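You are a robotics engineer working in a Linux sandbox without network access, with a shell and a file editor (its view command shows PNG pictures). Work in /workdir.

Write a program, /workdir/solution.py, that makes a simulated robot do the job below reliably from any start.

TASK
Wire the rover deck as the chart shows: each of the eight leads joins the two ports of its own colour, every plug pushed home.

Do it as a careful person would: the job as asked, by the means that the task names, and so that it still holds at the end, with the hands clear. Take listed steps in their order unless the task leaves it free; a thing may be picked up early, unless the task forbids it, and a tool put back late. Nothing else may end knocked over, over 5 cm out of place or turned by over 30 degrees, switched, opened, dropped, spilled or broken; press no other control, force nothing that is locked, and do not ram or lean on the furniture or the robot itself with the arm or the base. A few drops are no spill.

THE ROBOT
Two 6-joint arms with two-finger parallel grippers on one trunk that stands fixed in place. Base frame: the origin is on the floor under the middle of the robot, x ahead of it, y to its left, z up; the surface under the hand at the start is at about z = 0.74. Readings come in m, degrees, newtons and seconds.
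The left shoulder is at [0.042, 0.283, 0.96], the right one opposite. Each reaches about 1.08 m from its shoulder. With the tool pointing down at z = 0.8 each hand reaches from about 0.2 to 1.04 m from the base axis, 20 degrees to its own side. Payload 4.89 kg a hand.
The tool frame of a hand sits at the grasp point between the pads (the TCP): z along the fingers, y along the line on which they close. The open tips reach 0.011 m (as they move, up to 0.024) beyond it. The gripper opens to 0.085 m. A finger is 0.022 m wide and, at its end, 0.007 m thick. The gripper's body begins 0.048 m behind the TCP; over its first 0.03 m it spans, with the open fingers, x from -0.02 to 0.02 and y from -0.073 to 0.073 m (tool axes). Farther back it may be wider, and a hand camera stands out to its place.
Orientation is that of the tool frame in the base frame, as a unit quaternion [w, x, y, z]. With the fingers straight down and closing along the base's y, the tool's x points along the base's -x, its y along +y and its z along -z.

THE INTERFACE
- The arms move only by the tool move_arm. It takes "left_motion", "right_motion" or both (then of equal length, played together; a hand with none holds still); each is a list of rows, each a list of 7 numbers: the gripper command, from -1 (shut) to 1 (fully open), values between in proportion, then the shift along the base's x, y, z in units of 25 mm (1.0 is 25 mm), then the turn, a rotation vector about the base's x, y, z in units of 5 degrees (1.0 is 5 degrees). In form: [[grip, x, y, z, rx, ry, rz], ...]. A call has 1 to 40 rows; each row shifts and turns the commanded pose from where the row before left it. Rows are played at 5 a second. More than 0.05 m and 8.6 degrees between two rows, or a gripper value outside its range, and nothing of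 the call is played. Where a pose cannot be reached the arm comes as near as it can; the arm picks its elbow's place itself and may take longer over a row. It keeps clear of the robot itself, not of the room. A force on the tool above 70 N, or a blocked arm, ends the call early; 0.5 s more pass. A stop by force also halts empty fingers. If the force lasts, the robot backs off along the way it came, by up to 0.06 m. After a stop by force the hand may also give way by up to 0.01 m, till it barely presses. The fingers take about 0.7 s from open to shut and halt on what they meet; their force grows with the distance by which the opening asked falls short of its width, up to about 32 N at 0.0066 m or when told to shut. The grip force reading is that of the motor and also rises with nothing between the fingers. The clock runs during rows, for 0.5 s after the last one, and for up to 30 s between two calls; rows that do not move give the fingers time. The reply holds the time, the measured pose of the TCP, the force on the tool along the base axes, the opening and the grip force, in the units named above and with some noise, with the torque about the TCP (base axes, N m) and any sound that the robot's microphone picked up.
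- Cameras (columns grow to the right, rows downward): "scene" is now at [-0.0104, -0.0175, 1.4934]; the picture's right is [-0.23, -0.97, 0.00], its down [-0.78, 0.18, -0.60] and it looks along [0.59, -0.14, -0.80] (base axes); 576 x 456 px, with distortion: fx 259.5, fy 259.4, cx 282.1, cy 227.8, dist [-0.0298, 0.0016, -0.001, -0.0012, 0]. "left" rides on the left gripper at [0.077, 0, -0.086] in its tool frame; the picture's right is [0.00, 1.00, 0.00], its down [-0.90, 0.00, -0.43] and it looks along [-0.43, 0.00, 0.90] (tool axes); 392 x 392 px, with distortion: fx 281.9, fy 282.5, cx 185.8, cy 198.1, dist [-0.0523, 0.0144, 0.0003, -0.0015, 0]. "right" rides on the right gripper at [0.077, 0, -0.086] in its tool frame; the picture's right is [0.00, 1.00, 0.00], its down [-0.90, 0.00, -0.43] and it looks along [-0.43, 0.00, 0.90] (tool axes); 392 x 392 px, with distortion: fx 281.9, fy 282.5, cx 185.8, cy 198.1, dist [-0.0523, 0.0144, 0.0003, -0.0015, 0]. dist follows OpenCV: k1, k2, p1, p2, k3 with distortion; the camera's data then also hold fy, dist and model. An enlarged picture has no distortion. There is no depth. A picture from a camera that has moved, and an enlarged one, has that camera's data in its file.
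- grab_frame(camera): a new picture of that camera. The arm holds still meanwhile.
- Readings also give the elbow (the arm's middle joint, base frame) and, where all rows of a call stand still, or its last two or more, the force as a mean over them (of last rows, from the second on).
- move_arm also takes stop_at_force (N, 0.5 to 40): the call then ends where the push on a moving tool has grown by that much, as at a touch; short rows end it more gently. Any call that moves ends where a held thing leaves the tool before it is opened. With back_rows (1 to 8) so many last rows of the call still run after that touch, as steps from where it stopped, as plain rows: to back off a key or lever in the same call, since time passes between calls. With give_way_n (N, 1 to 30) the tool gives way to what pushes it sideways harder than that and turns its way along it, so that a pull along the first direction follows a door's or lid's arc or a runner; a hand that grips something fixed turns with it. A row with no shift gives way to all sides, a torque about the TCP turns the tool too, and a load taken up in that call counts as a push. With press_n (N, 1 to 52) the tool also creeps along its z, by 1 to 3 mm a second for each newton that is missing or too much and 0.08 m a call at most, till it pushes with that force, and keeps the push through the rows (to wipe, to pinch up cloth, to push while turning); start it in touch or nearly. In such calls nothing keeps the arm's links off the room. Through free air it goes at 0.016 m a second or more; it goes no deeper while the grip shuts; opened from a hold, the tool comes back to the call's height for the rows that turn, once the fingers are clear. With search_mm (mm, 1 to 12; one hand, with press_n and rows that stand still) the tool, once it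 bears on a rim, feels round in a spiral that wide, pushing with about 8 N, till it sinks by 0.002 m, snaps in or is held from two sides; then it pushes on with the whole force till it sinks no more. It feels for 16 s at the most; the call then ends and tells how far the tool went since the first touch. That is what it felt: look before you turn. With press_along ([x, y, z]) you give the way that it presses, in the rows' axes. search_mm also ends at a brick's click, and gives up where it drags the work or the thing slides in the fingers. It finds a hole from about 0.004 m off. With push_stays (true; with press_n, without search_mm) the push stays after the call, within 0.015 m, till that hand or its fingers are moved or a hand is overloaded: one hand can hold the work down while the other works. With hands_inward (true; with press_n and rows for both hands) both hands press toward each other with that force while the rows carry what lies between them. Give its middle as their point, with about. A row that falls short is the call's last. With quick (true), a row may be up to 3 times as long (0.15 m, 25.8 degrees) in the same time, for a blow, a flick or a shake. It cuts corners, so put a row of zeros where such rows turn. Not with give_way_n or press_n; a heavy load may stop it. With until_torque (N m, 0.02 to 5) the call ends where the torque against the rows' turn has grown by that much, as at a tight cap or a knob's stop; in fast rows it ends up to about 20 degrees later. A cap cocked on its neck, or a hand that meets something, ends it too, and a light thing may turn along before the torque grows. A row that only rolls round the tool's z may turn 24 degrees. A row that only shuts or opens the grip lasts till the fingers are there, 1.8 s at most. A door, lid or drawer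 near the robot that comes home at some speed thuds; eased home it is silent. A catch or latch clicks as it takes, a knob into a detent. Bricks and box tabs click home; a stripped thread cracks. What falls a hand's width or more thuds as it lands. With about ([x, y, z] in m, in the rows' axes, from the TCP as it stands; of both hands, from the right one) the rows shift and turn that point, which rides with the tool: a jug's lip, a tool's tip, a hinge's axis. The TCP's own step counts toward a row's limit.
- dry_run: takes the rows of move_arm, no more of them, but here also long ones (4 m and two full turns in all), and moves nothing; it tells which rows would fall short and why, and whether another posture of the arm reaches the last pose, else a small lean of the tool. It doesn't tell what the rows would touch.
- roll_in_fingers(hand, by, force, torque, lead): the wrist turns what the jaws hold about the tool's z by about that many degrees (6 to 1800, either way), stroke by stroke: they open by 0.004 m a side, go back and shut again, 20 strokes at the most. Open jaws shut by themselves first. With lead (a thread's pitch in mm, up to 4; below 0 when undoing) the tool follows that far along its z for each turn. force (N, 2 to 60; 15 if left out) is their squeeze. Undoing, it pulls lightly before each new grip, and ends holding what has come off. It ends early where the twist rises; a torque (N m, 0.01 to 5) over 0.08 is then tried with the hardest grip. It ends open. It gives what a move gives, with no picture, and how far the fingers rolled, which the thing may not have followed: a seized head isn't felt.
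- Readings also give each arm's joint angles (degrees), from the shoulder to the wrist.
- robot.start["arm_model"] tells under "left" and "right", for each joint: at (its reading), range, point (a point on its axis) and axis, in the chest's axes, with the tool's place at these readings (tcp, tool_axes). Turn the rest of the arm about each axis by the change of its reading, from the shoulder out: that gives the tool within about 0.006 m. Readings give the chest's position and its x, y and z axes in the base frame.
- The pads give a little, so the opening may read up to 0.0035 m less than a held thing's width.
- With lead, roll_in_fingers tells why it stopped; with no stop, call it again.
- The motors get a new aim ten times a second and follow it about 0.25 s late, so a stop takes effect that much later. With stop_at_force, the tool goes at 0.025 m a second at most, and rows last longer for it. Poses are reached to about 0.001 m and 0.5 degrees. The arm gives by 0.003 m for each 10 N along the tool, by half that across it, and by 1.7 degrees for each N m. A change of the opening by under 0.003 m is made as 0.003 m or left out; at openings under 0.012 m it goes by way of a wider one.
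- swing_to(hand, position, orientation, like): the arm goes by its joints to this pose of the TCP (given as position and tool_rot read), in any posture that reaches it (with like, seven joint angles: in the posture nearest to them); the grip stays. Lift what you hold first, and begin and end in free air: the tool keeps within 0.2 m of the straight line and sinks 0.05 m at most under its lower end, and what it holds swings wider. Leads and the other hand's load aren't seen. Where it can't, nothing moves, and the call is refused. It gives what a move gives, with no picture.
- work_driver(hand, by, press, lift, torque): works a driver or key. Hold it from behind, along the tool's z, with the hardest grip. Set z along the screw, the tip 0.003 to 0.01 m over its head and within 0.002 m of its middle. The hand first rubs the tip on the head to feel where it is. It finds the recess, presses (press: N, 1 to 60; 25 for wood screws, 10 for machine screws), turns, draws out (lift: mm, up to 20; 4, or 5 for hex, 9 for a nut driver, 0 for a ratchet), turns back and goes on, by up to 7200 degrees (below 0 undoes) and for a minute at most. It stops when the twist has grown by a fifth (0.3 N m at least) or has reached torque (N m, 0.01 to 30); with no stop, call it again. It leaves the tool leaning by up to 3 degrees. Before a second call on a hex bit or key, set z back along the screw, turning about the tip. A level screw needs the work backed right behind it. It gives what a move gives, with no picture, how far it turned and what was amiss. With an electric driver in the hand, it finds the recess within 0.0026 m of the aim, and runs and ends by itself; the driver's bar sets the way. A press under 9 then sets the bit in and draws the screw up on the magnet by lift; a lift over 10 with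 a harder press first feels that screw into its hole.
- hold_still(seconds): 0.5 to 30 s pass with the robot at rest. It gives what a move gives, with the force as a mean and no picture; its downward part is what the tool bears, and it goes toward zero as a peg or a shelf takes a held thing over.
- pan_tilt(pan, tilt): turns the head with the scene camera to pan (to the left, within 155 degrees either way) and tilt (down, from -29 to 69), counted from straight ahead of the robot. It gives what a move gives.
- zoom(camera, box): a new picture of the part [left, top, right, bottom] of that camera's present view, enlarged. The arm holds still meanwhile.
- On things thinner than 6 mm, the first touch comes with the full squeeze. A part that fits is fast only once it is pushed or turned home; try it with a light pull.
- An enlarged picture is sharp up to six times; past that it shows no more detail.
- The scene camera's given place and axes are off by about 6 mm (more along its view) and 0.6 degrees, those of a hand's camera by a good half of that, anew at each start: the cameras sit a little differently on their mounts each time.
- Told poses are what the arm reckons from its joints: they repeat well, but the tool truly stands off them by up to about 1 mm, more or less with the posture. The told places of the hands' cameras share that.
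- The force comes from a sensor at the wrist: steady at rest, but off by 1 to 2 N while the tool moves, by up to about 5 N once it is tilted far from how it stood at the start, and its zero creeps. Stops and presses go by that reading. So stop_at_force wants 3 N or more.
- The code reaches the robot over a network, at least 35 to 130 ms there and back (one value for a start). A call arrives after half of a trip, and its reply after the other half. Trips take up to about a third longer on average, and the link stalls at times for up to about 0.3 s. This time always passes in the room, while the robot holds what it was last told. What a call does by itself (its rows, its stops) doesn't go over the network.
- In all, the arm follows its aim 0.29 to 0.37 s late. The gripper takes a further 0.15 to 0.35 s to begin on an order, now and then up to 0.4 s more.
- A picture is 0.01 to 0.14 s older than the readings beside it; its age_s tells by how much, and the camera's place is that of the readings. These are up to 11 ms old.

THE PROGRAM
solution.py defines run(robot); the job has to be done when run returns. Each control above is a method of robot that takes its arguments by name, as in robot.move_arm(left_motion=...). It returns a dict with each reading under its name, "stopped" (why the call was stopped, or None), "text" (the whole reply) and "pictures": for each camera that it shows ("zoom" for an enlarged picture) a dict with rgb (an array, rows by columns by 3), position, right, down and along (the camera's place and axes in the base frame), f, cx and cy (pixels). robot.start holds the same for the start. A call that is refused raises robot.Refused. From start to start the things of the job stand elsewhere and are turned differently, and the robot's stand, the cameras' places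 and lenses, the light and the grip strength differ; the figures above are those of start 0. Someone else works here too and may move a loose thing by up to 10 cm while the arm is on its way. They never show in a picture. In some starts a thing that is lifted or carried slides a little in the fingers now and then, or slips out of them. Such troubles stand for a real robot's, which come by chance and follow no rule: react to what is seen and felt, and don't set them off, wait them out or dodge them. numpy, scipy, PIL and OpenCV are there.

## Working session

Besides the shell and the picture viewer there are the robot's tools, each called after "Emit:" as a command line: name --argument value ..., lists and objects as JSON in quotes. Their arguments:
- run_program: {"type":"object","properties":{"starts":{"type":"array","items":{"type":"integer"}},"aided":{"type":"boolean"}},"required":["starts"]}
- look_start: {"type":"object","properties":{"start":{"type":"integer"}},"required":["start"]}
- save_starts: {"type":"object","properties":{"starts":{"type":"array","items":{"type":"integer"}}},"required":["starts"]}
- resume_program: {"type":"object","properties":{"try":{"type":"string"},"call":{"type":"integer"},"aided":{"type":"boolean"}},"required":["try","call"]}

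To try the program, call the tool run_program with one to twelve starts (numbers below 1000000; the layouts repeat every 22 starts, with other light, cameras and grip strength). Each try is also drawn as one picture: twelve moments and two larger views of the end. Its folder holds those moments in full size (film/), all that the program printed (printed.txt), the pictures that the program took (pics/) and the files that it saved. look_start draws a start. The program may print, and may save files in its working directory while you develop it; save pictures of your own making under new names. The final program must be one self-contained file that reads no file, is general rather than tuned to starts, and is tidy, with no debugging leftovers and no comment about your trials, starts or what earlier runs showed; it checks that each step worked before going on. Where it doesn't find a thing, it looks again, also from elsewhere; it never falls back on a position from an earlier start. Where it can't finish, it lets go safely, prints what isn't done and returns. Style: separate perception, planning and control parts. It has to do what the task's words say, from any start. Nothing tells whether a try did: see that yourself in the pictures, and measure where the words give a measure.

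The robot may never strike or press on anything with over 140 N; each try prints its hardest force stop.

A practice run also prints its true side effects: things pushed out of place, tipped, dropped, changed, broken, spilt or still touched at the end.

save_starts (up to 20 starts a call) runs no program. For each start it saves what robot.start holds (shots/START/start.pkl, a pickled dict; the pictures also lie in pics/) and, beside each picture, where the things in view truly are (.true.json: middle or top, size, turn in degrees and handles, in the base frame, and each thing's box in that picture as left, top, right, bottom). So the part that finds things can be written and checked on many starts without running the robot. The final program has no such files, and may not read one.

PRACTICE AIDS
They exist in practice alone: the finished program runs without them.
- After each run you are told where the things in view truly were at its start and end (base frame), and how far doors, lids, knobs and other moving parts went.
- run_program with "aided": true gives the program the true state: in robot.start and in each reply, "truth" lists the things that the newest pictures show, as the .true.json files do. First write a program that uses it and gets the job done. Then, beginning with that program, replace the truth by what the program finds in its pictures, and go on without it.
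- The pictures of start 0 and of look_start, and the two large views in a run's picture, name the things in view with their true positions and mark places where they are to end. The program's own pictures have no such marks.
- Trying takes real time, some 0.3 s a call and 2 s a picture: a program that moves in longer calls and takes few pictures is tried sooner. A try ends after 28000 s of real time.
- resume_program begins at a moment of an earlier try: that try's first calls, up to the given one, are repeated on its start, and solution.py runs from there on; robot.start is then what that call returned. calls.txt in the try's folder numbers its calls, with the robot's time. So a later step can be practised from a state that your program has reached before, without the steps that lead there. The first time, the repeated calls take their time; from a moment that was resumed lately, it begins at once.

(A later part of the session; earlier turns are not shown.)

View /workdir/tmp/m.png

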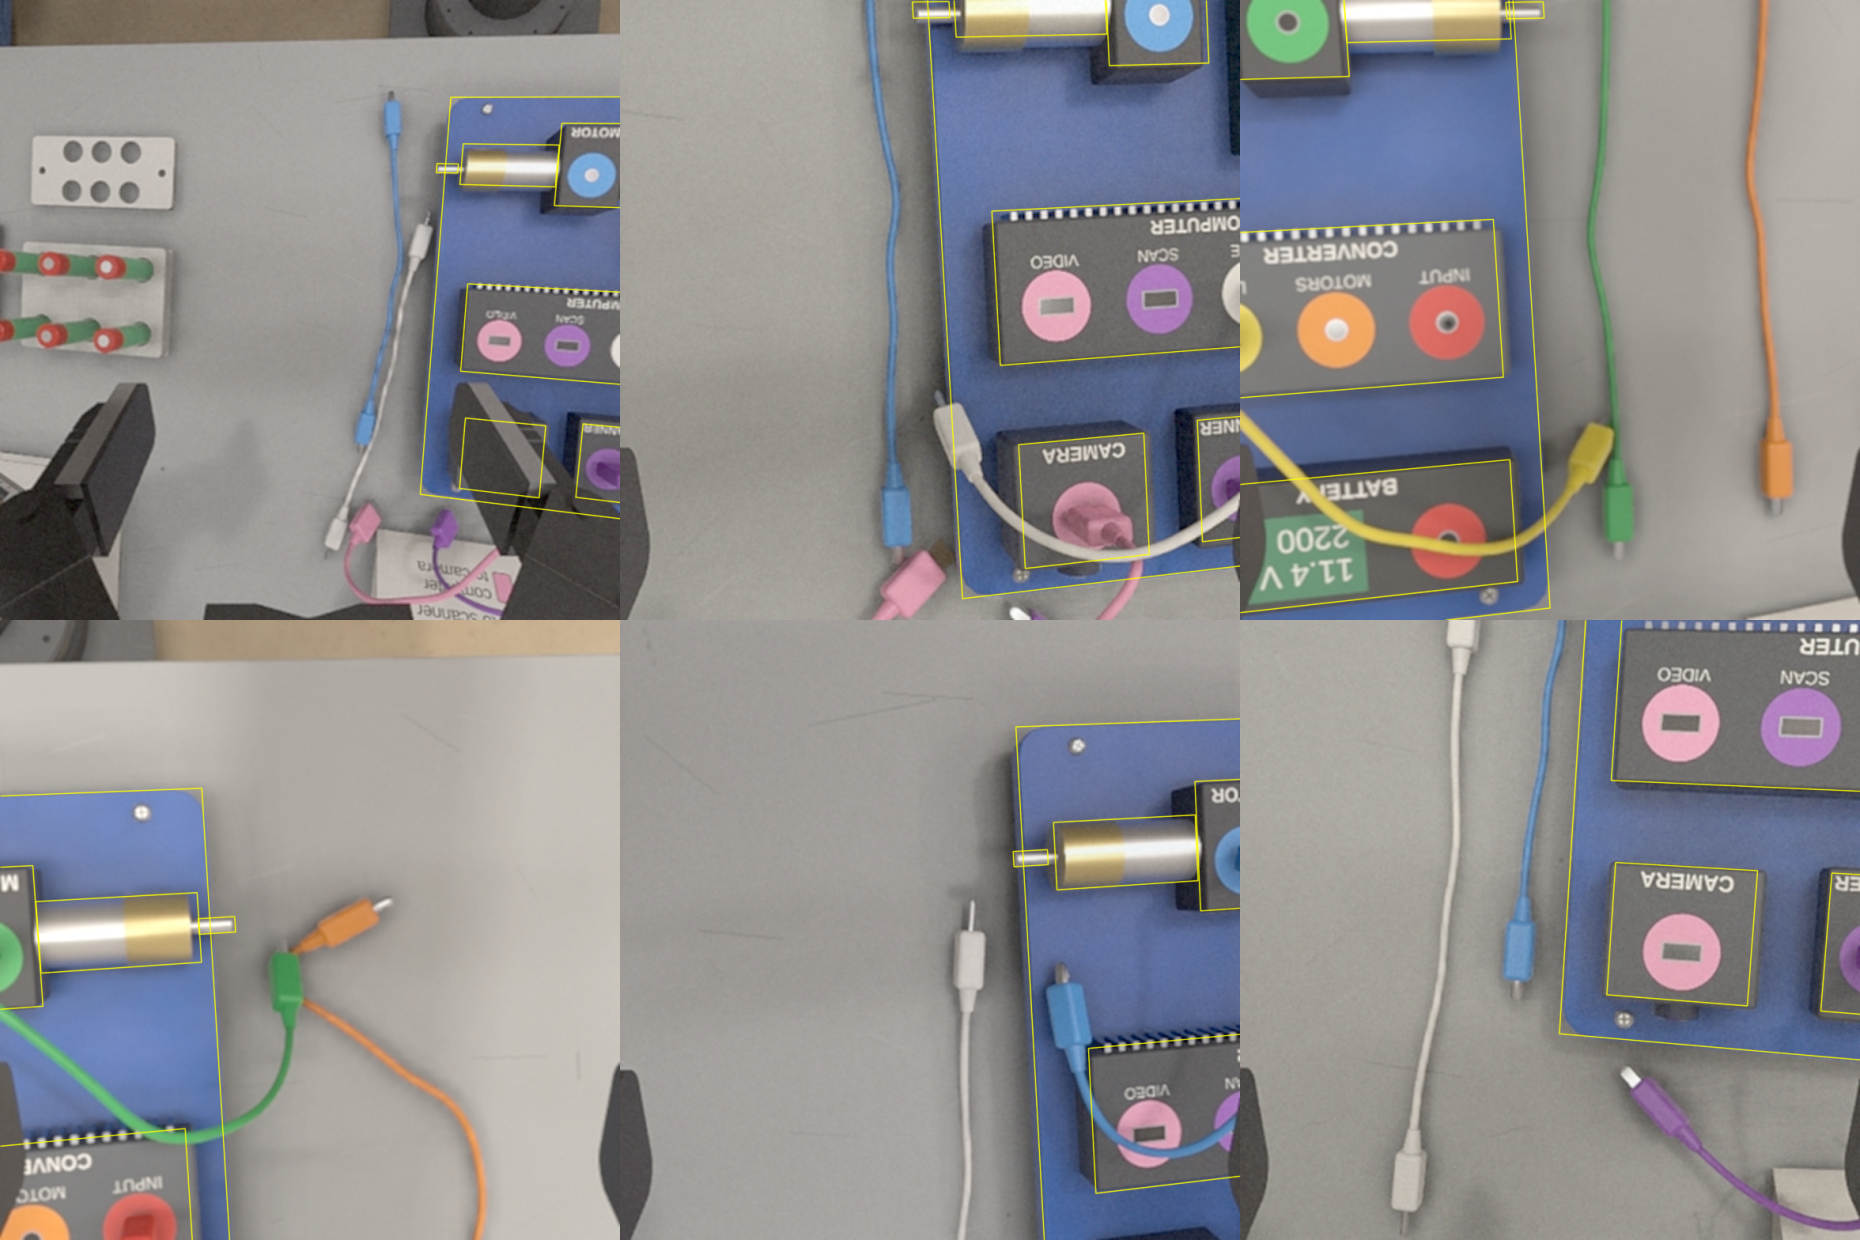

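```bash
cd /workdir && cat mk.sh && wc -l src/* && cat src/p1_model.py
```

```text
#!/bin/sh
cd /workdir/src && cat p1_model.py p2_perception.py p3_planning.py p4_control.py $( [ -f p5_job.py ] && echo p5_job.py ) dev.py > ../lib.py && cat ../lib.py "$@" > ../solution.py
   27 src/dev.py
   96 src/e1.py
   82 src/e2.py
   13 src/e3.py
  161 src/p1_model.py
  403 src/p2_perception.py
  341 src/p3_planning.py
  123 src/p4_control.py
  397 src/p5_job.py
 1643 total
"""Wires the rover deck: each of the eight leads joins the two ports of its own colour.

The leads lie flat and the ports face up, so a plug is taken with the hand leaning over its
cable and is then stood on end. A plug that leaves no room for that is taken from above and
tipped in the fingers over the deck's edge; one that leaves no room at all is first slid clear.

Parts: model (what the things are like), perception, planning, control, and the job itself.
Lengths are in metres and angles in degrees.
"""
from dataclasses import dataclass
from functools import lru_cache
from itertools import product

import cv2
import numpy as np
from scipy import ndimage
from scipy.optimize import least_squares
from scipy.spatial.transform import Rotation

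# ======================================================================================
# Model
# ======================================================================================

MM = 0.001
X, Y, Z = np.eye(3)
TABLE_Z = 0.74
DOWN = np.diag([-1.0, 1.0, -1.0])   # fingers straight down, camera toward the robot


def turn(axis, degrees):
    return Rotation.from_rotvec(np.radians(degrees) * np.asarray(axis, float)).as_matrix()


def unit(vector):
    return vector / np.maximum(np.linalg.norm(vector, axis=-1, keepdims=True), 1e-12)


def wrap(degrees):
    return (degrees + 180.0) % 360.0 - 180.0


def heading(vector):
    return np.degrees(np.arctan2(vector[1], vector[0]))


def toward(degrees):
    """The level direction with that heading."""
    return turn(Z, degrees) @ X


def angle_between(a, b):
    return np.degrees(np.arccos(np.clip(unit(a) @ unit(b), -1.0, 1.0)))


def ramp(value, low, high):
    return np.clip((value - low) / (high - low), 0.0, 1.0)


def grid(*axes):
    """All combinations of the given coordinates, one to a row."""
    return np.stack(np.meshgrid(*axes, indexing="ij"), -1).reshape(-1, len(axes))


def ring(radius, count, z=0.0):
    angles = np.linspace(0, 2 * np.pi, count, endpoint=False)
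    return np.c_[radius * np.cos(angles), radius * np.sin(angles), np.full(count, z)]


@dataclass(frozen=True, eq=False)
class Pose:
    """A frame: its origin p and its axes, the columns of R."""
    p: np.ndarray
    R: np.ndarray

    def __call__(self, points):
        return np.asarray(points) @ self.R.T + self.p

    def __matmul__(self, other):
        return Pose(self(other.p), self.R @ other.R)

    @property
    def inv(self):
        return Pose(-self.R.T @ self.p, self.R.T)

    @property
    def axis(self):
        return self.R[:, 2]

    def shifted(self, shift):
        return Pose(self.p + shift, self.R)

    def turned(self, rotation, about):
        return Pose(about + rotation @ (self.p - about), rotation @ self.R)

    def nudged(self, step):
        """Moved by a shift and a rotation vector (radians), both in its own axes."""
        return self @ Pose(np.asarray(step[:3]), Rotation.from_rotvec(step[3:6]).as_matrix())


@dataclass(frozen=True)
class PlugKind:
    """A plug's frame sits in the middle of its body: z toward the pin, y across its width."""
    width: float
    thickness: float
    pin_length: float
    pin_width: float
    sleeve_radii: tuple

    @property
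    def flat(self):
        return self.width > self.thickness

    @property
    def tip(self):
        return (BODY_HALF + self.pin_length) * Z

    def span(self, way):
        """The body's extent along a direction across it, given in the plug's frame."""
        across = np.array([self.thickness, self.width]) - 2 * ROUNDING
        return float(np.abs(way[:2]) @ across) + 2 * ROUNDING


BODY_HALF = 13 * MM
ROUNDING = 1.5 * MM                 # of the body's edges
SLEEVE_END = -24 * MM               # where the cable leaves the plug
CABLE_LENGTH = 0.205
BARREL = PlugKind(12 * MM, 12 * MM, 9 * MM, 5.5 * MM, (4.0 * MM, 2.6 * MM))
JACK = PlugKind(12 * MM, 12 * MM, 14 * MM, 3.5 * MM, (4.0 * MM, 2.8 * MM))
FLAT = PlugKind(17 * MM, 9 * MM, 9 * MM, 12 * MM, (3.3 * MM, 2.2 * MM))
KINDS = {"red": BARREL, "orange": BARREL, "yellow": BARREL, "green": BARREL, "blue": BARREL,
         "white": JACK, "purple": FLAT, "pink": FLAT}

# The deck's frame lies on the table midway between the motors' ports, x toward the battery;
# its figures are in millimetres. Leads and ports are listed in the order of work: from the
# back to the front, so that the leaning hand is never over a plug that is already in.
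PORTS = {"purple": ((188, -60, 52), (108, -94, 56)),
         "pink": ((190, -130, 62), (108, -136, 56)),
         "yellow": ((108, 60, 54), (108, -14, 56)),
         "red": ((188, 135, 60), (108, 140, 54)),
         "orange": ((108, 100, 54), (34, 26, 54)),
         "green": ((0, 92, 62), (-7, 26, 54)),
         "white": ((108, -54, 56), (34, -26, 54)),
         "blue": ((0, -92, 62), (-7, -26, 54))}
ALL_PORTS = [(colour, index) for colour in PORTS for index in (0, 1)]
PORT_RADIUS = 13.5 * MM             # of the coloured disc around the socket
DECK_MIDDLE = np.array([84, 0, 54]) * MM
PLATE = (-61, 229, -175, 175, 32)   # least and greatest x, least and greatest y, top
MODULES = ((71, 130, 38, 160, 54), (71, 130, -159, 8, 56), (-40, 51, -49, 49, 54),
           (-32, 19, 72, 112, 62), (-19, 7, 112, 170, 61), (-9, -3, 170, 184, 51),
           (-32, 19, -112, -72, 62), (-19, 7, -170, -112, 61), (-9, -3, -184, -170, 51),
           (160, 206, 40, 160, 60), (159, 209, -78, 14, 52), (162, 208, -33, 13, 72),
           (160, 208, -155, -105, 62))
CHART = (258, 460, -290, 345, 290)  # all the room in which the chart may stand
CHART_SLOPE = 2.75
FREE_TABLE = (-110, 360, -400, 400)


def port_place(colour, index):
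    return np.array(PORTS[colour][index]) * MM
```

```bash
cd /workdir && cat src/p2_perception.py
```

```text
# ======================================================================================
# Perception
# ======================================================================================

# hue, its tolerance below and above, least saturation
HUES = {"red": (2, 11, 11, 0.45), "orange": (25, 12, 14, 0.45), "yellow": (52, 12, 16, 0.38),
        "green": (133, 28, 22, 0.34), "blue": (211, 22, 11, 0.36),
        "purple": (283, 22, 24, 0.30), "pink": (338, 28, 13, 0.17)}


class View:
    """A picture with its camera: the pose's axes are the picture's right, down and along."""

    def __init__(self, picture, mount_error=np.zeros(6), gains=np.ones(3)):
        self.picture = picture
        self.told = Pose(np.array(picture["position"], float), Rotation.from_matrix(
            np.c_[picture["right"], picture["down"], picture["along"]]).as_matrix())
        self.pose = self.told.nudged(mount_error)
        self.f = picture["f"]
        self.centre = np.array([picture["cx"], picture["cy"]])
        self.raw = np.asarray(picture["rgb"], np.float32) / 255
        self.rgb = self.raw * np.float32(gains)

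    def project(self, points):
        local = self.pose.inv(points)
        return self.centre + self.f * local[..., :2] / np.maximum(local[..., 2:], 1e-3)

    def rays(self, pixels):
        flat = (np.asarray(pixels, float) - self.centre) / self.f
        return np.concatenate([flat, np.ones_like(flat[..., :1])], -1) @ self.pose.R.T

    def on_level(self, pixels, z):
        rays = self.rays(pixels)
        return self.pose.p + rays * ((z - self.pose.p[2]) / rays[..., 2])[..., None]

    def scale(self, point):
        """Pixels for each metre at that point."""
        return self.f / max(self.pose.inv(point)[2], 0.03)

    def shows(self, points):
        pixels = self.project(points)
        return np.all((pixels >= 0) & (pixels <= np.array(self.raw.shape[1::-1]) - 1), -1)


def sample(image, pixels, outside=0.0):
    """The image's values at those (column, row) places."""
    if image.ndim == 3:
        return np.stack([sample(image[..., i], pixels, outside) for i in range(3)], -1)
    return ndimage.map_coordinates(image, [pixels[..., 1], pixels[..., 0]], order=1, cval=outside)


def grey_gains(view, table_points):
    """The channel gains that make the table grey."""
    points = table_points[view.shows(table_points)]
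    if len(points) < 10:
        return np.ones(3)
    colours = sample(view.raw, view.project(points)) + 1e-3
    level = colours.mean(1)
    usable = (level >= np.percentile(level, 30)) & (colours.max(1) < 0.98)
    colours = colours[usable] if usable.sum() >= 10 else colours
    return 1 / np.median(colours / colours.mean(1, keepdims=True), 0)


def table_around(deck):
    beside = np.r_[-320:-190:15, 200:330:15]
    return deck(grid(np.arange(-70, 230, 15), beside, [0]) * MM)


def colour_score(view, colour, near):
    """How well each pixel fits a lead's colour, from 0 to 1, for things about as far as near."""
    scale = view.scale(near)
    smooth = cv2.GaussianBlur(view.rgb, (0, 0), float(np.clip(0.25 * MM * scale, 0.5, 1.5)))
    hue, saturation, value = cv2.split(cv2.cvtColor(smooth, cv2.COLOR_RGB2HSV))
    if colour == "white":
        light = smooth.min(2)
        size = int(np.clip(45 * MM * scale, 9, 251)) | 1
        around = cv2.medianBlur(np.uint8(np.clip(light * 200, 0, 255)), size) / np.float32(200)
        return (ramp(light / (around + 0.02), 1.08, 1.28) * ramp(saturation, 0.30, 0.18)
                * ramp(light, 0.25, 0.40))
    middle, below, above, least = HUES[colour]
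    off = wrap(hue - middle)
    return (ramp(off, -below - 3, -below + 3) * ramp(off, above + 3, above - 3)
            * ramp(saturation, least - 0.08, least + 0.08) * ramp(value, 0.06, 0.14))


def search_deck(view):
    """The deck's rough pose in an overview, and the share of its ports that show there."""
    middle = np.array([0.55, 0.0, TABLE_Z])
    step = 4 * MM
    xs, ys = np.arange(0.05, 1.1, step), np.arange(-0.7, 0.7, step)
    pixels = view.project(grid(xs, ys, [TABLE_Z + DECK_MIDDLE[2]]))
    maps = {}
    for colour in PORTS:
        seen = sample(colour_score(view, colour, middle), pixels).reshape(len(xs), len(ys))
        maps[colour] = np.maximum(ndimage.uniform_filter(seen, 5)
                                  - ndimage.uniform_filter(seen, 13), 0)
    best = (-1.0, None)
    for yaw in np.arange(-45, 46, 1.5):
        total = 0
        for colour, index in ALL_PORTS:
            cells = np.round(turn(Z, yaw) @ port_place(colour, index) / step).astype(int)
            total = total + np.roll(maps[colour], -cells[:2], (0, 1))
        i, j = np.unravel_index(np.argmax(total), total.shape)
        if total[i, j] > best[0]:
            best = (total[i, j], Pose(np.array([xs[i], ys[j], TABLE_Z]), turn(Z, yaw)))
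    return best[1], best[0] / len(ALL_PORTS)


def find_disc(view, colour, expected, reach):
    """The middle of a port's coloured disc within reach of where it is expected, or None."""
    if not view.shows(expected):
        return None
    score = colour_score(view, colour, expected) * view.rgb.max(2)
    shifts = np.arange(-reach, reach + 1e-9, 1 * MM)
    centres = expected + grid(shifts, shifts, [0])
    rim = ring(1.0, 48)
    inside, outside = (sample(score, view.project(centres[:, None] + rim * (PORT_RADIUS + d)))
                       for d in (-1.5 * MM, 2 * MM))
    centre = centres[np.argmax((inside - outside).mean(1))]
    radii = PORT_RADIUS + np.linspace(-4, 4, 65) * MM
    pixels = view.project(centre + rim[:, None] * radii[:, None])
    profile = sample(view.rgb, pixels)
    change = np.linalg.norm(ndimage.gaussian_filter1d(profile, 4, axis=1, order=1), axis=-1)
    coloured = sample(score, pixels[:, 8]) > 0.08
    edge = (centre + rim * radii[change.argmax(1), None])[coloured, :2]
    if len(edge) < 24:
        return None
    fit = least_squares(lambda c: np.r_[np.linalg.norm(edge - c[:2], axis=1) - c[2],
                                        c[2] - PORT_RADIUS] / MM,
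                        np.r_[centre[:2], PORT_RADIUS], loss="cauchy", f_scale=0.3, x_scale=MM)
    if np.sum(np.abs(fit.fun) < 0.6) < 26 or abs(fit.x[2] - PORT_RADIUS) > 1.2 * MM:
        return None
    return np.r_[fit.x[:2], expected[2]]


def sight_ports(view, deck, reach=15 * MM):
    """The ports that show in a view, as pairs of their place on the deck and their pixel."""
    places = [(colour, port_place(colour, index)) for colour, index in ALL_PORTS]
    found = [(place, find_disc(view, colour, deck(place), reach)) for colour, place in places]
    return [(place, view.project(disc)) for place, disc in found if disc is not None]


def fit_deck(views, deck, mount_spread, deck_spread):
    """Fits the deck's pose and the camera's place on its mount to the ports in some views.

    The spreads tell how far each may be off. Returns both, or None if too few ports fit.
    """
    sightings = [(view, np.array([place for place, _ in ports]), np.array([px for _, px in ports]))
                 for view in views for ports in [sight_ports(view, deck)] if len(ports) >= 5]
    if len(sightings) < max(1, len(views) - 1):
        return None
    spread = np.r_[np.full(3, mount_spread), np.full(3, 2 * mount_spread),
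                   deck_spread * np.array([1, 1, 0.02, 5])]

    def deck_at(x):
        return deck.nudged(np.r_[x[6:9], 0, 0, x[9]])

    def misses(x):
        out = []
        for view, places, pixels in sightings:
            local = view.told.nudged(x[:6]).inv(deck_at(x)(places))
            out.append((view.centre + view.f * local[:, :2] / local[:, 2:] - pixels).ravel())
        return np.concatenate(out)

    def residuals(x):
        miss = misses(x) / 0.4
        return np.r_[miss / (1 + (miss / 3) ** 2) ** 0.25, x / spread]

    x = least_squares(residuals, np.zeros(10), x_scale=MM).x
    trace("fit_deck", [len(s[1]) for s in sightings], np.median(np.abs(misses(x))), x[:3] / MM, np.degrees(x[3:6]), deck_at(x).p / MM, heading(deck_at(x).R[:, 0]))
    return (deck_at(x), x[:6]) if np.median(np.abs(misses(x))) < 1.2 else None


class PlugEvidence:
    """What a view shows of one colour; known things of that colour are left out of account."""

    def __init__(self, view, colour, near, known=()):
        self.view = view
        self.score = np.float32(colour_score(view, colour, near))
        self.heeded = np.ones_like(self.score)
        for points in known:
            outline = cv2.convexHull(np.int32(np.clip(view.project(points), -5000, 5000).round()))
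            cv2.fillConvexPoly(self.heeded, outline, 0.0)
        self.signed = (2 * self.score - 1) * self.heeded

    def blobs(self, near):
        """Pixels where the colour lies as thick as on a plug's body, the thickest first."""
        scale = self.view.scale(near)
        own = self.score * self.heeded
        thick = cv2.GaussianBlur(own, (0, 0), 4 * MM * scale)
        thick -= 0.7 * cv2.blur(own, (int(45 * MM * scale),) * 2)
        peaks = (thick == ndimage.maximum_filter(thick, int(20 * MM * scale))) & (thick > 0.33)
        rows, columns = np.nonzero(peaks)
        return np.c_[columns, rows][np.argsort(-thick[rows, columns])]


def lying(yaw, pitch=0.0):
    """The axes of a plug that points along that heading, pitch below the level."""
    return turn(Z, yaw) @ turn(Y, 90 + pitch) @ turn(Z, 180)


def plug_parts(kind):
    """Points whose hulls are the plug's body, its cable sleeve and its pin."""
    corners = grid([-1, 1], [-1, 1], [-1, 1]) * (
        np.array([kind.thickness / 2, kind.width / 2, BODY_HALF]) - ROUNDING)
    bulges = unit(grid([0, 1], [0, 1], [0, 1])[1:].astype(float)) * ROUNDING
    body = (corners[:, None] + np.sign(corners)[:, None] * bulges).reshape(-1, 3)
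    sleeve = np.r_[ring(kind.sleeve_radii[0], 12, -BODY_HALF),
                   ring(kind.sleeve_radii[1], 12, SLEEVE_END)]
    half, tip = kind.pin_width / 2, kind.tip[2]
    if kind.flat:
        pin = grid([-2.25 * MM, 2.25 * MM], [-half, half], [BODY_HALF, tip])
    else:
        pin = np.r_[ring(half, 12, BODY_HALF), ring(half, 12, tip - half / 2),
                    ring(half / 2, 12, tip)]
    return body, sleeve, pin


def outline(parts, pose, view):
    """Points (in their own frame) on the outline of convex parts in a view, and its normals."""
    flats = [np.float32(view.project(pose(part))) for part in parts]
    hulls = [cv2.convexHull(flat, returnPoints=False).ravel() for flat in flats]
    spacing = 1.2 * MM * view.scale(pose.p)
    points, normals = [], []
    for own, part in enumerate(parts):
        loop = np.r_[hulls[own], hulls[own][0]]
        corners, sides = part[loop], np.diff(flats[own][loop], axis=0)
        way = np.r_[0, np.cumsum(np.linalg.norm(sides, axis=1))]
        steps = np.arange(spacing / 2, way[-1], spacing)
        spots = np.stack([np.interp(steps, way, corners[:, i]) for i in range(3)], -1)
        along = unit(sides[np.searchsorted(way, steps) - 1])
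        covers = [flats[other][hulls[other]] for other in range(len(parts)) if other != own]
        free = np.array([all(cv2.pointPolygonTest(cover, (float(u), float(v)), True) < -spacing / 2
                             for cover in covers) for u, v in view.project(pose(spots))], bool)
        free &= spots[:, 2] > SLEEVE_END + 0.5 * MM
        points.append(spots[free])
        normals.append(np.c_[along[:, 1], -along[:, 0]][free])
    return np.concatenate(points), np.concatenate(normals)


def match_outline(kind, pose, evidence, reach):
    """Seeks the colour's edge across the outline: points, normals, edge pixels and weights."""
    view = evidence.view
    points, normals = outline(plug_parts(kind)[:2], pose, view)
    scale = view.scale(pose.p)
    step, gap = 0.15 * MM, 9
    offsets = np.arange(-int(reach / step) - gap, int(reach / step) + gap + 1) * step
    lines = view.project(pose(points))[:, None] + normals[:, None] * (offsets * scale)[:, None]
    score = ndimage.uniform_filter1d(sample(evidence.score, lines), 7, axis=1)
    heeded = sample(evidence.heeded, lines)
    drop = np.maximum(score[:, :-2 * gap] - score[:, 2 * gap:], 0) * heeded[:, :-2 * gap]
    change = np.linalg.norm(ndimage.gaussian_filter1d(
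        sample(view.rgb, lines), 2, axis=1, order=1), axis=-1)[:, gap:-gap]
    nearness = np.exp(-0.5 * (offsets[gap:-gap] / reach) ** 2)
    best = np.argmax(drop * np.sqrt(change) * nearness, axis=1)
    each = np.arange(len(points))
    return points, normals, lines[each, best + gap], drop[each, best]


def fit_plug(kind, start, evidences, spread, reaches=(4, 3, 2, 1.5, 1)):
    """Fits a plug's pose to its outlines. Spread (m, degrees) tells how far start is trusted.

    Returns the pose and the share of the outline that lies on the colour's edge.
    """
    spread = np.r_[spread[:3], np.radians(spread[3:])]
    step = np.zeros(6)
    for reach in reaches:
        pose = start.nudged(step)
        matches = [(e.view, e.view.scale(pose.p), *match_outline(kind, pose, e, reach * MM))
                   for e in evidences]
        strength = np.concatenate([match[-1] for match in matches])

        def misses(trial):
            moved = start.nudged(trial)
            return np.concatenate([np.sum((view.project(moved(points)) - edge) * normals, 1) / scale
                                   for view, scale, points, normals, edge, _ in matches])

        for _ in range(3):
            miss = misses(step)
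            slopes = np.stack([(misses(step + 1e-5 * d) - miss) / 1e-5 for d in np.eye(6)], 1)
            weight = strength / (1 + (miss / (0.3 * reach * MM)) ** 2) / (0.5 * MM) ** 2
            step = step - np.linalg.solve(slopes.T * weight @ slopes + np.diag(spread ** -2.0),
                                          slopes.T * weight @ miss + step / spread ** 2)
    on_edge = (np.abs(misses(step)) < 0.8 * MM) & (strength > 0.3)
    return start.nudged(step), float(np.mean(on_edge)) if len(on_edge) else 0.0


def guess_plug(kind, centres, evidences):
    """The pose, about one of the given middles, that best covers the colour in all the views."""
    body = grid([0], np.array([-1, 0, 1]) * (kind.width / 2 - 2.5 * MM), np.arange(-10, 11, 5) * MM)
    sleeve = grid([0], [-1.5 * MM, 0, 1.5 * MM], np.arange(-26, -14, 3) * MM)
    beside = grid([0], np.array([-1, 1]) * (kind.width / 2 + 4 * MM), np.arange(-22, 15, 6) * MM)
    ahead = grid([0], [-3 * MM, 0, 3 * MM], np.array([18, 22, 26]) * MM)
    points = np.r_[body, sleeve, beside, ahead]
    signs = np.r_[np.ones(len(body) + len(sleeve)), -np.ones(len(beside) + len(ahead))]
    turns = np.array([lying(yaw, pitch) for pitch in (0, 25, 50, -25) for yaw in range(0, 360, 10)])
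    spots = centres[:, None, None] + points @ turns.transpose(0, 2, 1)
    total = sum(sample(e.signed, e.view.project(spots)) @ signs for e in evidences)
    i, j = np.unravel_index(np.argmax(total), total.shape)
    return Pose(centres[i], turns[j]), total[i, j] / (len(signs) * len(evidences))


def spot_plugs(kind, near, evidences, most):
    """Rough poses of what may be plugs, seen from several places: the likeliest first."""
    levels = TABLE_Z + np.arange(4, 110, 3) * MM
    guesses = [guess_plug(kind, evidence.view.on_level(pixel, levels), evidences)
               for evidence in evidences for pixel in evidence.blobs(near)[:most]]
    poses = []
    for pose, cover in sorted(guesses, key=lambda guess: -guess[1]):
        if cover > 0.3 and all(np.linalg.norm(pose.p - other.p) > 15 * MM for other in poses):
            trace("   spot", pose.p / MM, round(heading(pose.axis)), cover)
            poses.append(pose)
    return poses


def locate_plug(kind, near, evidences):
    """The pose of a loose plug in some close views, and how well it fits."""
    found = []
    for guess in spot_plugs(kind, near, evidences, 2)[:2]:
        for roll in (0, 45, -45, 90) if kind.flat else (0, 30, -30):
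            pose, quality = fit_plug(kind, Pose(guess.p, guess.R @ turn(Z, roll)), evidences,
                                     (8 * MM, 8 * MM, 8 * MM, 20, 20, 10))
            found.append((quality - 0.03 * (roll != 0), pose))
    quality, pose = max(found, key=lambda entry: entry[0], default=(0.0, None))
    return pose, quality


def lookalikes(deck, colour, seated):
    """The hulls of the fixed things that have a lead's colour."""
    hulls = [port_place(colour, index) + ring(PORT_RADIUS + 1.5 * MM, 16) for index in (0, 1)]
    hulls += [port_place(colour, index) + np.r_[ring(11 * MM, 8), ring(11 * MM, 8, 28 * MM),
                                                ring(6 * MM, 8, 45 * MM)]
              for index in (0, 1) if (colour, index) in seated]
    return [deck(hull) for hull in hulls]


def find_litter(views, deck, colours, centre, radius):
    """The tops (deck's frame) of the leads of those colours on the table around a place."""
    steps = np.arange(-round(radius / MM), round(radius / MM) + 1)
    cells = (grid(steps, steps, [3]) + np.r_[np.round(deck.inv(centre)[:2] / MM), 0]) * MM
    pixels = [view.project(deck(cells)).reshape(len(steps), len(steps), 2) for view in views]
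    heights = np.zeros((len(steps), len(steps)))
    for colour in colours:
        seen = np.uint8(np.min([sample(colour_score(view, colour, centre), places)
                                for view, places in zip(views, pixels)], 0) > 0.5)
        for size, height in ((2, 4 * MM), (8, 12 * MM)):
            thick = cv2.morphologyEx(seen, cv2.MORPH_OPEN, np.ones((size, size), np.uint8))
            heights = np.maximum(heights, height * thick)
    cells[:, 2] = heights.ravel()
    return cells[cells[:, 2] > 0]


def edge_field(view, near):
    """The view's edges as complex numbers: strength up to 1, at twice their normals' angle."""
    scale = view.scale(near)
    smooth = cv2.GaussianBlur(np.sqrt(view.rgb + 0.02), (0, 0), max(0.3 * MM * scale, 0.9))
    across, down = (cv2.Sobel(smooth, -1, *order) * (MM * scale / 8) for order in ((1, 0), (0, 1)))
    field = np.sum((across + 1j * down) ** 2, -1)
    strength = np.abs(field)
    nearby = ndimage.maximum_filter(strength, int(2 * MM * scale) | 1)
    return field / np.sqrt((strength + 1e-9) * (nearby + 0.06 ** 2))


def outline_support(kind, pose, shifts, evidence, edges):
    """How well a view bears a plug out at each shift of a pose: a sum over its outline."""
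    view = evidence.view
    points, normals = outline(plug_parts(kind), pose, view)
    pixels = view.project(pose(points) + shifts[:, None])
    limit = np.array(edges.shape[::-1]) - 1

    def at(image, out):
        places = pixels + normals * (out * view.scale(pose.p))
        places = np.clip(places + 0.5, 0, limit).astype(np.int32)
        return image[places[..., 1], places[..., 0]]

    along = np.real(at(edges, 0) * (normals[:, 0] - 1j * normals[:, 1]) ** 2)
    coloured = points[:, 2] < BODY_HALF + 0.1 * MM
    contrast = coloured * (at(evidence.score, -1.2 * MM) - at(evidence.score, 1.2 * MM))
    return np.sum((along - 0.25 + 0.5 * contrast) * at(evidence.heeded, 0), 1) / len(points)


def fit_held(kind, held, tool, own, side, reach, swing):
    """Seeks a plug's pose between the pads, within reach and swing of where it is held to be.

    The hand's own view tells little along its line of sight; the view from the side, if there
    is one, is trusted less across that line. Returns the pose and each view's support for it.
    """
    sight = unit((held.p - tool.inv(own.view.pose.p)) * (X + Z))
    steps = np.arange(-reach, reach + 1e-9, 0.5 * MM)
    shifts = grid(steps, steps[::2]) @ np.array([np.cross(Y, sight), sight])
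    turned = [held.turned(turn(Y, angle), held.p) for angle in np.arange(-swing, swing + 1, 3)]
    supports = []
    for evidence in filter(None, (own, side)):
        edges = edge_field(evidence.view, tool(held.p))
        support = np.array([outline_support(kind, tool @ pose, shifts @ tool.R.T, evidence, edges)
                            for pose in turned])
        if evidence is side:
            support = ndimage.maximum_filter1d(support.reshape(len(turned), len(steps), -1), 9, 1)
        supports.append(support.reshape(len(turned), -1))
    i, j = np.unravel_index(np.argmax(sum(supports)), supports[0].shape)
    return turned[i].shifted(shifts[j]), [float(support[i, j]) for support in supports]
```

```bash
cd /workdir && cat src/p3_planning.py
```

```text
# ======================================================================================
# Planning
# ======================================================================================

OUTWARD = {"left": 1.0, "right": -1.0}
FINGERTIP = 24 * MM * Z             # in the tool's frame, with the fingers nearly shut
PAD_HALF = 11 * MM
BEST_SLANT = 43                     # between the tool and a held plug
TIPPING_COST = 8
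ARCH_TOP = 180                      # of a finished lead, in millimetres over the table
TRAIL = 0.125                       # how far from its port a lead's free plug comes to rest


def arm_posture(side, tool):
    """The heading of the arm's plane, the wrist's roll and the arm's stretch at a tool pose."""
    wrist = tool.p - 0.242 * tool.axis - np.array([0.06, 0.42 * OUTWARD[side], 0.96])
    offset = np.degrees(np.arcsin(min(1.0, 0.134 / np.hypot(*wrist[:2]))))
    plane = heading(wrist) + OUTWARD[side] * offset
    across = turn(Z, plane) @ Y
    link = unit(np.cross(across, tool.axis))
    roll = np.degrees(np.arctan2(link @ tool.R[:, 1], link @ tool.R[:, 0]))
    forearm_end = wrist + 0.1 * link
    return plane, roll, np.linalg.norm(forearm_end - (forearm_end @ across) * across)


def reachable(side, *tools):
    postures = [arm_posture(side, tool) for tool in tools]
    return all(abs(roll) < 171 and 0.158 < stretch < 0.79 for _, roll, stretch in postures)


def tool_angles(side, tool):
    """Yaw, lean and side lean of the tool, the yaw counted the way the wrist can get there."""
    yaw, lean, side_lean = Rotation.from_matrix(tool.R @ DOWN).as_euler("ZYX", degrees=True)
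    plane, roll, _ = arm_posture(side, tool)
    return np.array([plane + roll + wrap(yaw - plane - roll), lean, side_lean])


def tool_axes(yaw, lean=0.0, side_lean=0.0):
    return Rotation.from_euler("ZYX", [yaw, lean, side_lean], degrees=True).as_matrix() @ DOWN


def path_between(side, start, goal, stride, turn_stride):
    """Tool poses that take the fingertips straight to the goal, in steps no longer than asked."""
    angles = [tool_angles(side, pose) for pose in (start, goal)]
    tips = [pose(FINGERTIP) for pose in (start, goal)]
    swing = np.linalg.norm(angles[1] - angles[0])
    way = np.linalg.norm(tips[1] - tips[0])
    count = int(np.ceil(max(way / stride, swing / turn_stride, 1)))
    while True:
        poses = [start]
        for share in np.arange(1, count + 1) / count:
            axes = tool_axes(*(angles[0] + share * (angles[1] - angles[0])))
            poses.append(Pose(tips[0] + share * (tips[1] - tips[0]) - axes @ FINGERTIP, axes))
        if all(np.degrees(Rotation.from_matrix(b.R @ a.R.T).magnitude()) < 8.5
               for a, b in zip(poses, poses[1:])):
            return poses[1:]
        count += 1


def viewpoint(mount, target, distance, yaw=0.0, slant=0.0, side_slant=0.0):
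    """The tool pose from which the hand's camera looks at a target, slant off the vertical."""
    axes = tool_axes(yaw, 25.5 + slant, side_slant)
    return Pose(target - distance * (axes @ mount.axis) - axes @ mount.p, axes)


def shell(x, y, z, step):
    """Points on the faces of a box, each followed by the area that it stands for."""
    axes = [np.linspace(low, high, int(np.ceil((high - low) / step)) + 1) for low, high in (x, y, z)]
    points = grid(*axes)
    points = points[np.any((points == points.min(0)) | (points == points.max(0)), 1)]
    return np.c_[points, np.full(len(points), step ** 2)]


def finger_boxes(opening):
    """The pad and the back of the finger on the tool's +y side, as ranges in millimetres."""
    half = opening / 2 / MM
    return [((-11, 11), (half, half + 7), (-14, 24)),
            ((-8, 8), (half + 7, half + 13), (-20, 17.5))]


@lru_cache(maxsize=None)
def hand_surface(opening):
    """Points on the hand and the wrist (tool's frame) and their areas in square centimetres."""
    half = opening / 2 / MM
    one_side = np.concatenate([shell(*box, 2.5) for box in finger_boxes(opening)] + [
        shell((-21, 21), (0, half + 17), (-66, -13), 6),
        shell((-15, 15), (half, half + 25), (-30, -15), 6),
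        shell((-15, 15), (half, half + 35), (-45, -25), 7),
        shell((-15, 15), (half, half + 47), (-58, -39), 7),
        shell((-21, 21), (0, half + 59), (-90, -50), 8)])
    drums = [np.c_[ring(radius, 24, z), np.full(24, 100)]
             for radius, levels in ((41, range(-148, -77, 10)), (52, range(-300, -150, 12)))
             for z in levels]
    points = np.concatenate([one_side, one_side * [1, -1, 1, 1], *drums,
                             shell((35, 99), (-17, 17), (-115, -82), 8),
                             shell((-58, -35), (-25, 25), (-132, -83), 8)])
    return points[:, :3] * MM, points[:, 3] / 100


class Terrain:
    """Heights over the table: of what must not be touched, and of what is better avoided."""
    CORNER = np.array([-400, -700])
    SIZE = np.array([950, 1400])

    def __init__(self, deck, seated, litter=np.zeros((0, 3))):
        self.deck = deck
        self.solid = np.zeros(self.SIZE, np.float32)
        cells = self.cells(litter)
        np.maximum.at(self.solid, cells, litter[:, 2] / MM)
        for *area, top in (PLATE, *MODULES):
            self.raise_to(self.solid, area, top)
        slope = CHART_SLOPE * np.arange(CHART[1] - CHART[0] + 1)
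        self.raise_to(self.solid, CHART[:4], np.minimum(slope, CHART[4])[:, None])
        for colour, index in seated:
            x, y, z = PORTS[colour][index]
            for half, height in ((9, 26), (5, 45)):
                self.raise_to(self.solid, (x - half, x + half, y - half, y + half), z + height)
        self.soft = np.full(self.SIZE, 70, np.float32)
        self.part(self.soft, FREE_TABLE)[:] = 0
        self.soft = np.maximum(self.soft, cv2.dilate(self.solid, np.ones((7, 7), np.uint8)))
        for colour in PORTS:
            if {(colour, 0), (colour, 1)} <= set(seated):
                ends = [(np.array(place[:2]) - self.CORNER)[::-1].tolist() for place in PORTS[colour]]
                cv2.line(self.soft, *ends, ARCH_TOP, 30)

    def part(self, heights, area):
        low, high = np.array(area[::2]) - self.CORNER, np.array(area[1::2]) - self.CORNER + 1
        return heights[low[0]:high[0], low[1]:high[1]]

    def raise_to(self, heights, area, top):
        part = self.part(heights, area)
        np.maximum(part, top, out=part, casting="unsafe")

    def cells(self, local):
        cells = np.clip(local[..., :2] / MM - self.CORNER + 0.5, 0, self.SIZE - 1).astype(int)
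        return cells[..., 0], cells[..., 1]

    def ground(self, points):
        """The height over the table of what is solid under those points."""
        return self.solid[self.cells(self.deck.inv(points))] * MM

    def crowding(self, tool, opening):
        """A cost for the hand's nearness to things, infinite where it would touch them."""
        points, areas = hand_surface(round(opening, 3))
        local = (self.deck.inv @ tool)(points)
        cells, heights = self.cells(local), local[:, 2] / MM
        if np.any(heights < self.solid[cells]):
            return np.inf
        return float(np.sqrt(areas[heights < self.soft[cells]].sum()))


def cheapest(options):
    """Of pairs of a cost and a plan, the one that costs least; its plan is None if none works."""
    return min(((cost, plan) for cost, plan in options if np.isfinite(cost)),
               key=lambda option: option[0], default=(np.inf, None))


def grip_span(kind, held):
    return kind.span(held.R[1])


def slant_of(held):
    """The angle from the tool's axis to the held plug's, toward the hand's camera."""
    return np.degrees(np.arctan2(held.axis[0], held.axis[2]))


def held_pose(slant, depth, roll):
    """A plug between the pads, their corners 3 mm short of its face and depth past its axis."""
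    axes = turn(Y, slant)
    along, under = axes[:, 2], -axes[:, 0]
    middle = (((FINGERTIP + PAD_HALF * X) @ along - BODY_HALF + 3 * MM) * along
              + ((FINGERTIP - PAD_HALF * X) @ under - depth) * under)
    return Pose(middle, axes @ turn(Z, roll))


def tipped(held):
    """How a held plug is likely to sit once it has been tipped over an edge."""
    return held.turned(turn(Y, BEST_SLANT - slant_of(held)), held.p).shifted(2 * MM * X)


def way_out(tool):
    """The steepest way up that keeps what lies between the pads clear of them."""
    across = tool.R[:, 1]
    return unit(Z - (Z @ across) * across)


def tilted(tool, held, cable_heading, tilt):
    """The tool pose that tilts an upright plug so that its cable falls toward that heading."""
    return tool.turned(turn(np.cross(Z, toward(cable_heading)), tilt), tool(held.p))


def plan_trail(side, terrain, port, tried):
    """The heading from a port along which the lead's free end is best laid down."""
    def cost(direction):
        way = toward(direction)
        spot = port + TRAIL * way
        x, y, _ = terrain.deck.inv(spot) / MM
        if not FREE_TABLE[0] + 45 < x < CHART[0] - 60 or y * OUTWARD[side] < -50:
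            return np.inf
        lane = port + np.arange(0.025, TRAIL, 0.005)[:, None, None] * way + ring(5 * MM, 4)
        overhead = terrain.soft[terrain.cells(terrain.deck.inv(lane))]
        around = np.concatenate([ring(radius * MM, 16) for radius in range(4, 45, 5)])
        return (terrain.ground(spot + around).mean() / MM + 100 * np.mean(overhead > 80)
                + abs(wrap(direction - 90 * OUTWARD[side])) / 30
                + sum(20 * (abs(wrap(direction - old)) < 15) for old in tried))

    return cheapest((cost(direction), direction) for direction in range(0, 360, 5))[1]


def plan_insertion(side, terrain, kind, held, port, cable_heading):
    """The cost and the tool pose that seat a held plug, its cable leaving toward that heading."""
    def option(yaw):
        tool = Pose(port + BODY_HALF * Z, terrain.deck.R @ tool_axes(yaw)) @ held.inv
        if not reachable(side, tool, tool.shifted(-0.03 * tool.axis), tool.shifted(0.05 * Z)):
            return np.inf, None
        from_cable = abs(wrap(heading(-tool.axis) - cable_heading))
        return (terrain.crowding(tool, grip_span(kind, held) + 8 * MM)
                + 8 * ramp(from_cable, 90, 30) + ramp(from_cable, 180, 90)
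                + (arm_posture(side, tool)[1] / 90) ** 2), tool

    return cheapest(map(option, range(0, 360, 180 if kind.flat else 15)))


@dataclass(frozen=True)
class Grasp:
    tool: Pose
    held: Pose
    opening: float


def plan_grasp(side, terrain, kind, plug, port, cable_heading):
    """The cost and the grasp by which a plug is best taken to be put into a port."""
    @lru_cache(maxsize=None)
    def seating_cost(slant, face):
        held = held_pose(slant, 6 * MM, face)
        return min(plan_insertion(side, terrain, kind, held, port, cable_heading)[0], 50)

    def later_cost(slant, face):
        return (min(seating_cost(slant, face), seating_cost(BEST_SLANT, face) + TIPPING_COST)
                - min(seating_cost(BEST_SLANT, 0), seating_cost(BEST_SLANT, face)))

    def option(face, skew, slant, depth, gap):
        held = held_pose(slant, depth * MM, face + skew)
        tool = plug @ held.inv
        opening = grip_span(kind, held) + 2 * gap * MM
        cost = np.inf if tool.axis[2] > -0.5 else terrain.crowding(tool, opening)
        if not np.isfinite(cost):
            return cost, None
        above = [tool.shifted(height * way_out(tool)) for height in (0.012, 0.03, 0.06)]
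        if (not reachable(side, tool, above[-1])
                or np.isinf(sum(terrain.crowding(pose, opening) for pose in above))):
            return np.inf, None
        cost += (later_cost(slant + 3, face % 180 * kind.flat) + min(abs(slant - BEST_SLANT) / 8, 3)
                 + max(slant - 90, 0) / 5 + abs(skew) / 4 + abs(depth - 7) / 4
                 + 2 * max(3 - depth, 0) + 12 / gap ** 2 + 2 * (1 + tool.axis[2]))
        return cost, Grasp(tool, held, opening)

    skews = (0, -8, 8) if kind.flat else (0, -15, 15, -30, 30)
    depths = (8, kind.thickness / 2 / MM - 1.2, 1.5)
    return cheapest(option(*choice) for choice in product(
        (0, 90, 180, 270), skews, (35, 40, 45, 50, 55, 62, 75, 90, 105), depths, (6, 4, 2.5)))


def plan_tipping(side, terrain, held, opening, here, anchor):
    """Two tool poses: going from one to the other, the deck's edge lifts the plug's sleeve."""
    x_low, x_high, y_low, y_high, top = PLATE
    places = [((x, y, top), np.sign(y) * 90) for x in range(x_low + 16, x_high - 15, 10)
              for y in (y_low, y_high)]
    places += [((x_low, y, top), 180) for y in range(y_low + 15, y_high - 14, 10)]

    def option(place, outward, lean):
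        edge = terrain.deck(np.array(place) * MM)
        axes = terrain.deck.R @ tool_axes(outward - 180, lean)
        start, end = (Pose(edge - axes @ [-PAD_HALF - 3 * MM, 0, held.p[2] + dz], axes)
                      for dz in (16 * MM, -22 * MM))
        if (anchor is not None and np.linalg.norm(edge - anchor) > 0.15
                or not reachable(side, start, end)):
            return np.inf, None
        return (terrain.crowding(end, opening) + 20 * np.linalg.norm(edge - here) - lean / 10
                + (arm_posture(side, end)[1] / 120) ** 2), (start, end)

    return cheapest(option(*place, lean) for place in places for lean in (8, 16, 25))[1]


def plan_slide(side, terrain, kind, plug):
    """Two tool poses: going from one to the other, the shut fingertips draw a plug clear."""
    top = plug.p + kind.span(plug.R[2]) / 2 * Z
    around = np.concatenate([ring(radius * MM, 16) for radius in range(5, 50, 5)])

    def room(shift):
        x, y, _ = terrain.deck.inv(plug.p + shift) / MM
        if x < FREE_TABLE[0] + 15 or abs(y) > FREE_TABLE[3] - 25:
            return np.inf
        return (sum(terrain.ground(plug.p + share * shift + around).mean() for share in (0.5, 1))
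                / MM + 3 * abs(unit(shift) @ plug.axis))

    shift = cheapest((room(length * toward(direction)), length * toward(direction))
                     for direction in range(0, 360, 15) for length in (0.025, 0.05))[1]

    def option(yaw, offset):
        axes = tool_axes(heading(plug.axis) + yaw)
        start = Pose(top - axes @ (FINGERTIP + offset * MM * X), axes)
        poses = start, start.shifted(shift)
        if not reachable(side, *poses):
            return np.inf, None
        return (sum(terrain.crowding(pose.shifted(1 * MM * Z), 0.0) for pose in poses)
                + abs(offset) / 7 + (arm_posture(side, start)[1] / 120) ** 2), poses

    if shift is None:
        return None
    return cheapest(option(*choice) for choice in product(range(0, 360, 45), (0, -7, 7)))[1]


def plan_showing(side, terrain, held, opening, spots, cable_heading, eye):
    """Tool poses that show the held plug's side to the camera at eye, the best first."""
    options = []
    for spot, yaw, side_lean in product(spots, range(0, 360, 15), (-35, -22, 22, 35)):
        axes = tool_axes(yaw, 0, side_lean)
        tool = Pose(spot - axes @ held.p, axes)
        off_side = 90 - abs(angle_between(eye - spot, axes[:, 1]) - 90)
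        if off_side < 35 and reachable(side, tool):
            options.append((terrain.crowding(tool, opening) + off_side / 8
                            + abs(wrap(yaw - cable_heading)) / 20, tool))
    return [tool for cost, tool in sorted(options, key=lambda o: o[0]) if np.isfinite(cost)]


def plan_round(side, deck, anchor, start, goal):
    """Tool poses, nearly upright, that lead the fingertips round the front of a seated plug."""
    ends = [deck.inv(pose(FINGERTIP)) - deck.inv(anchor) for pose in (start, goal)]
    first, last = (np.array([heading(end) % 360, np.hypot(*end[:2]), end[2],
                             tool_angles(side, pose)[0]]) for end, pose in zip(ends, (start, goal)))
    count = int(abs(last[0] - first[0]) / 40) + 1
    poses = []
    for share in np.arange(1, count) / count:
        direction, radius, height, yaw = first + share * (last - first)
        axes = tool_axes(yaw, -10)
        tip = anchor + radius * deck.R @ toward(direction) + height * Z
        poses.append(Pose(tip - axes @ FINGERTIP, axes))
    return poses + [goal]
```

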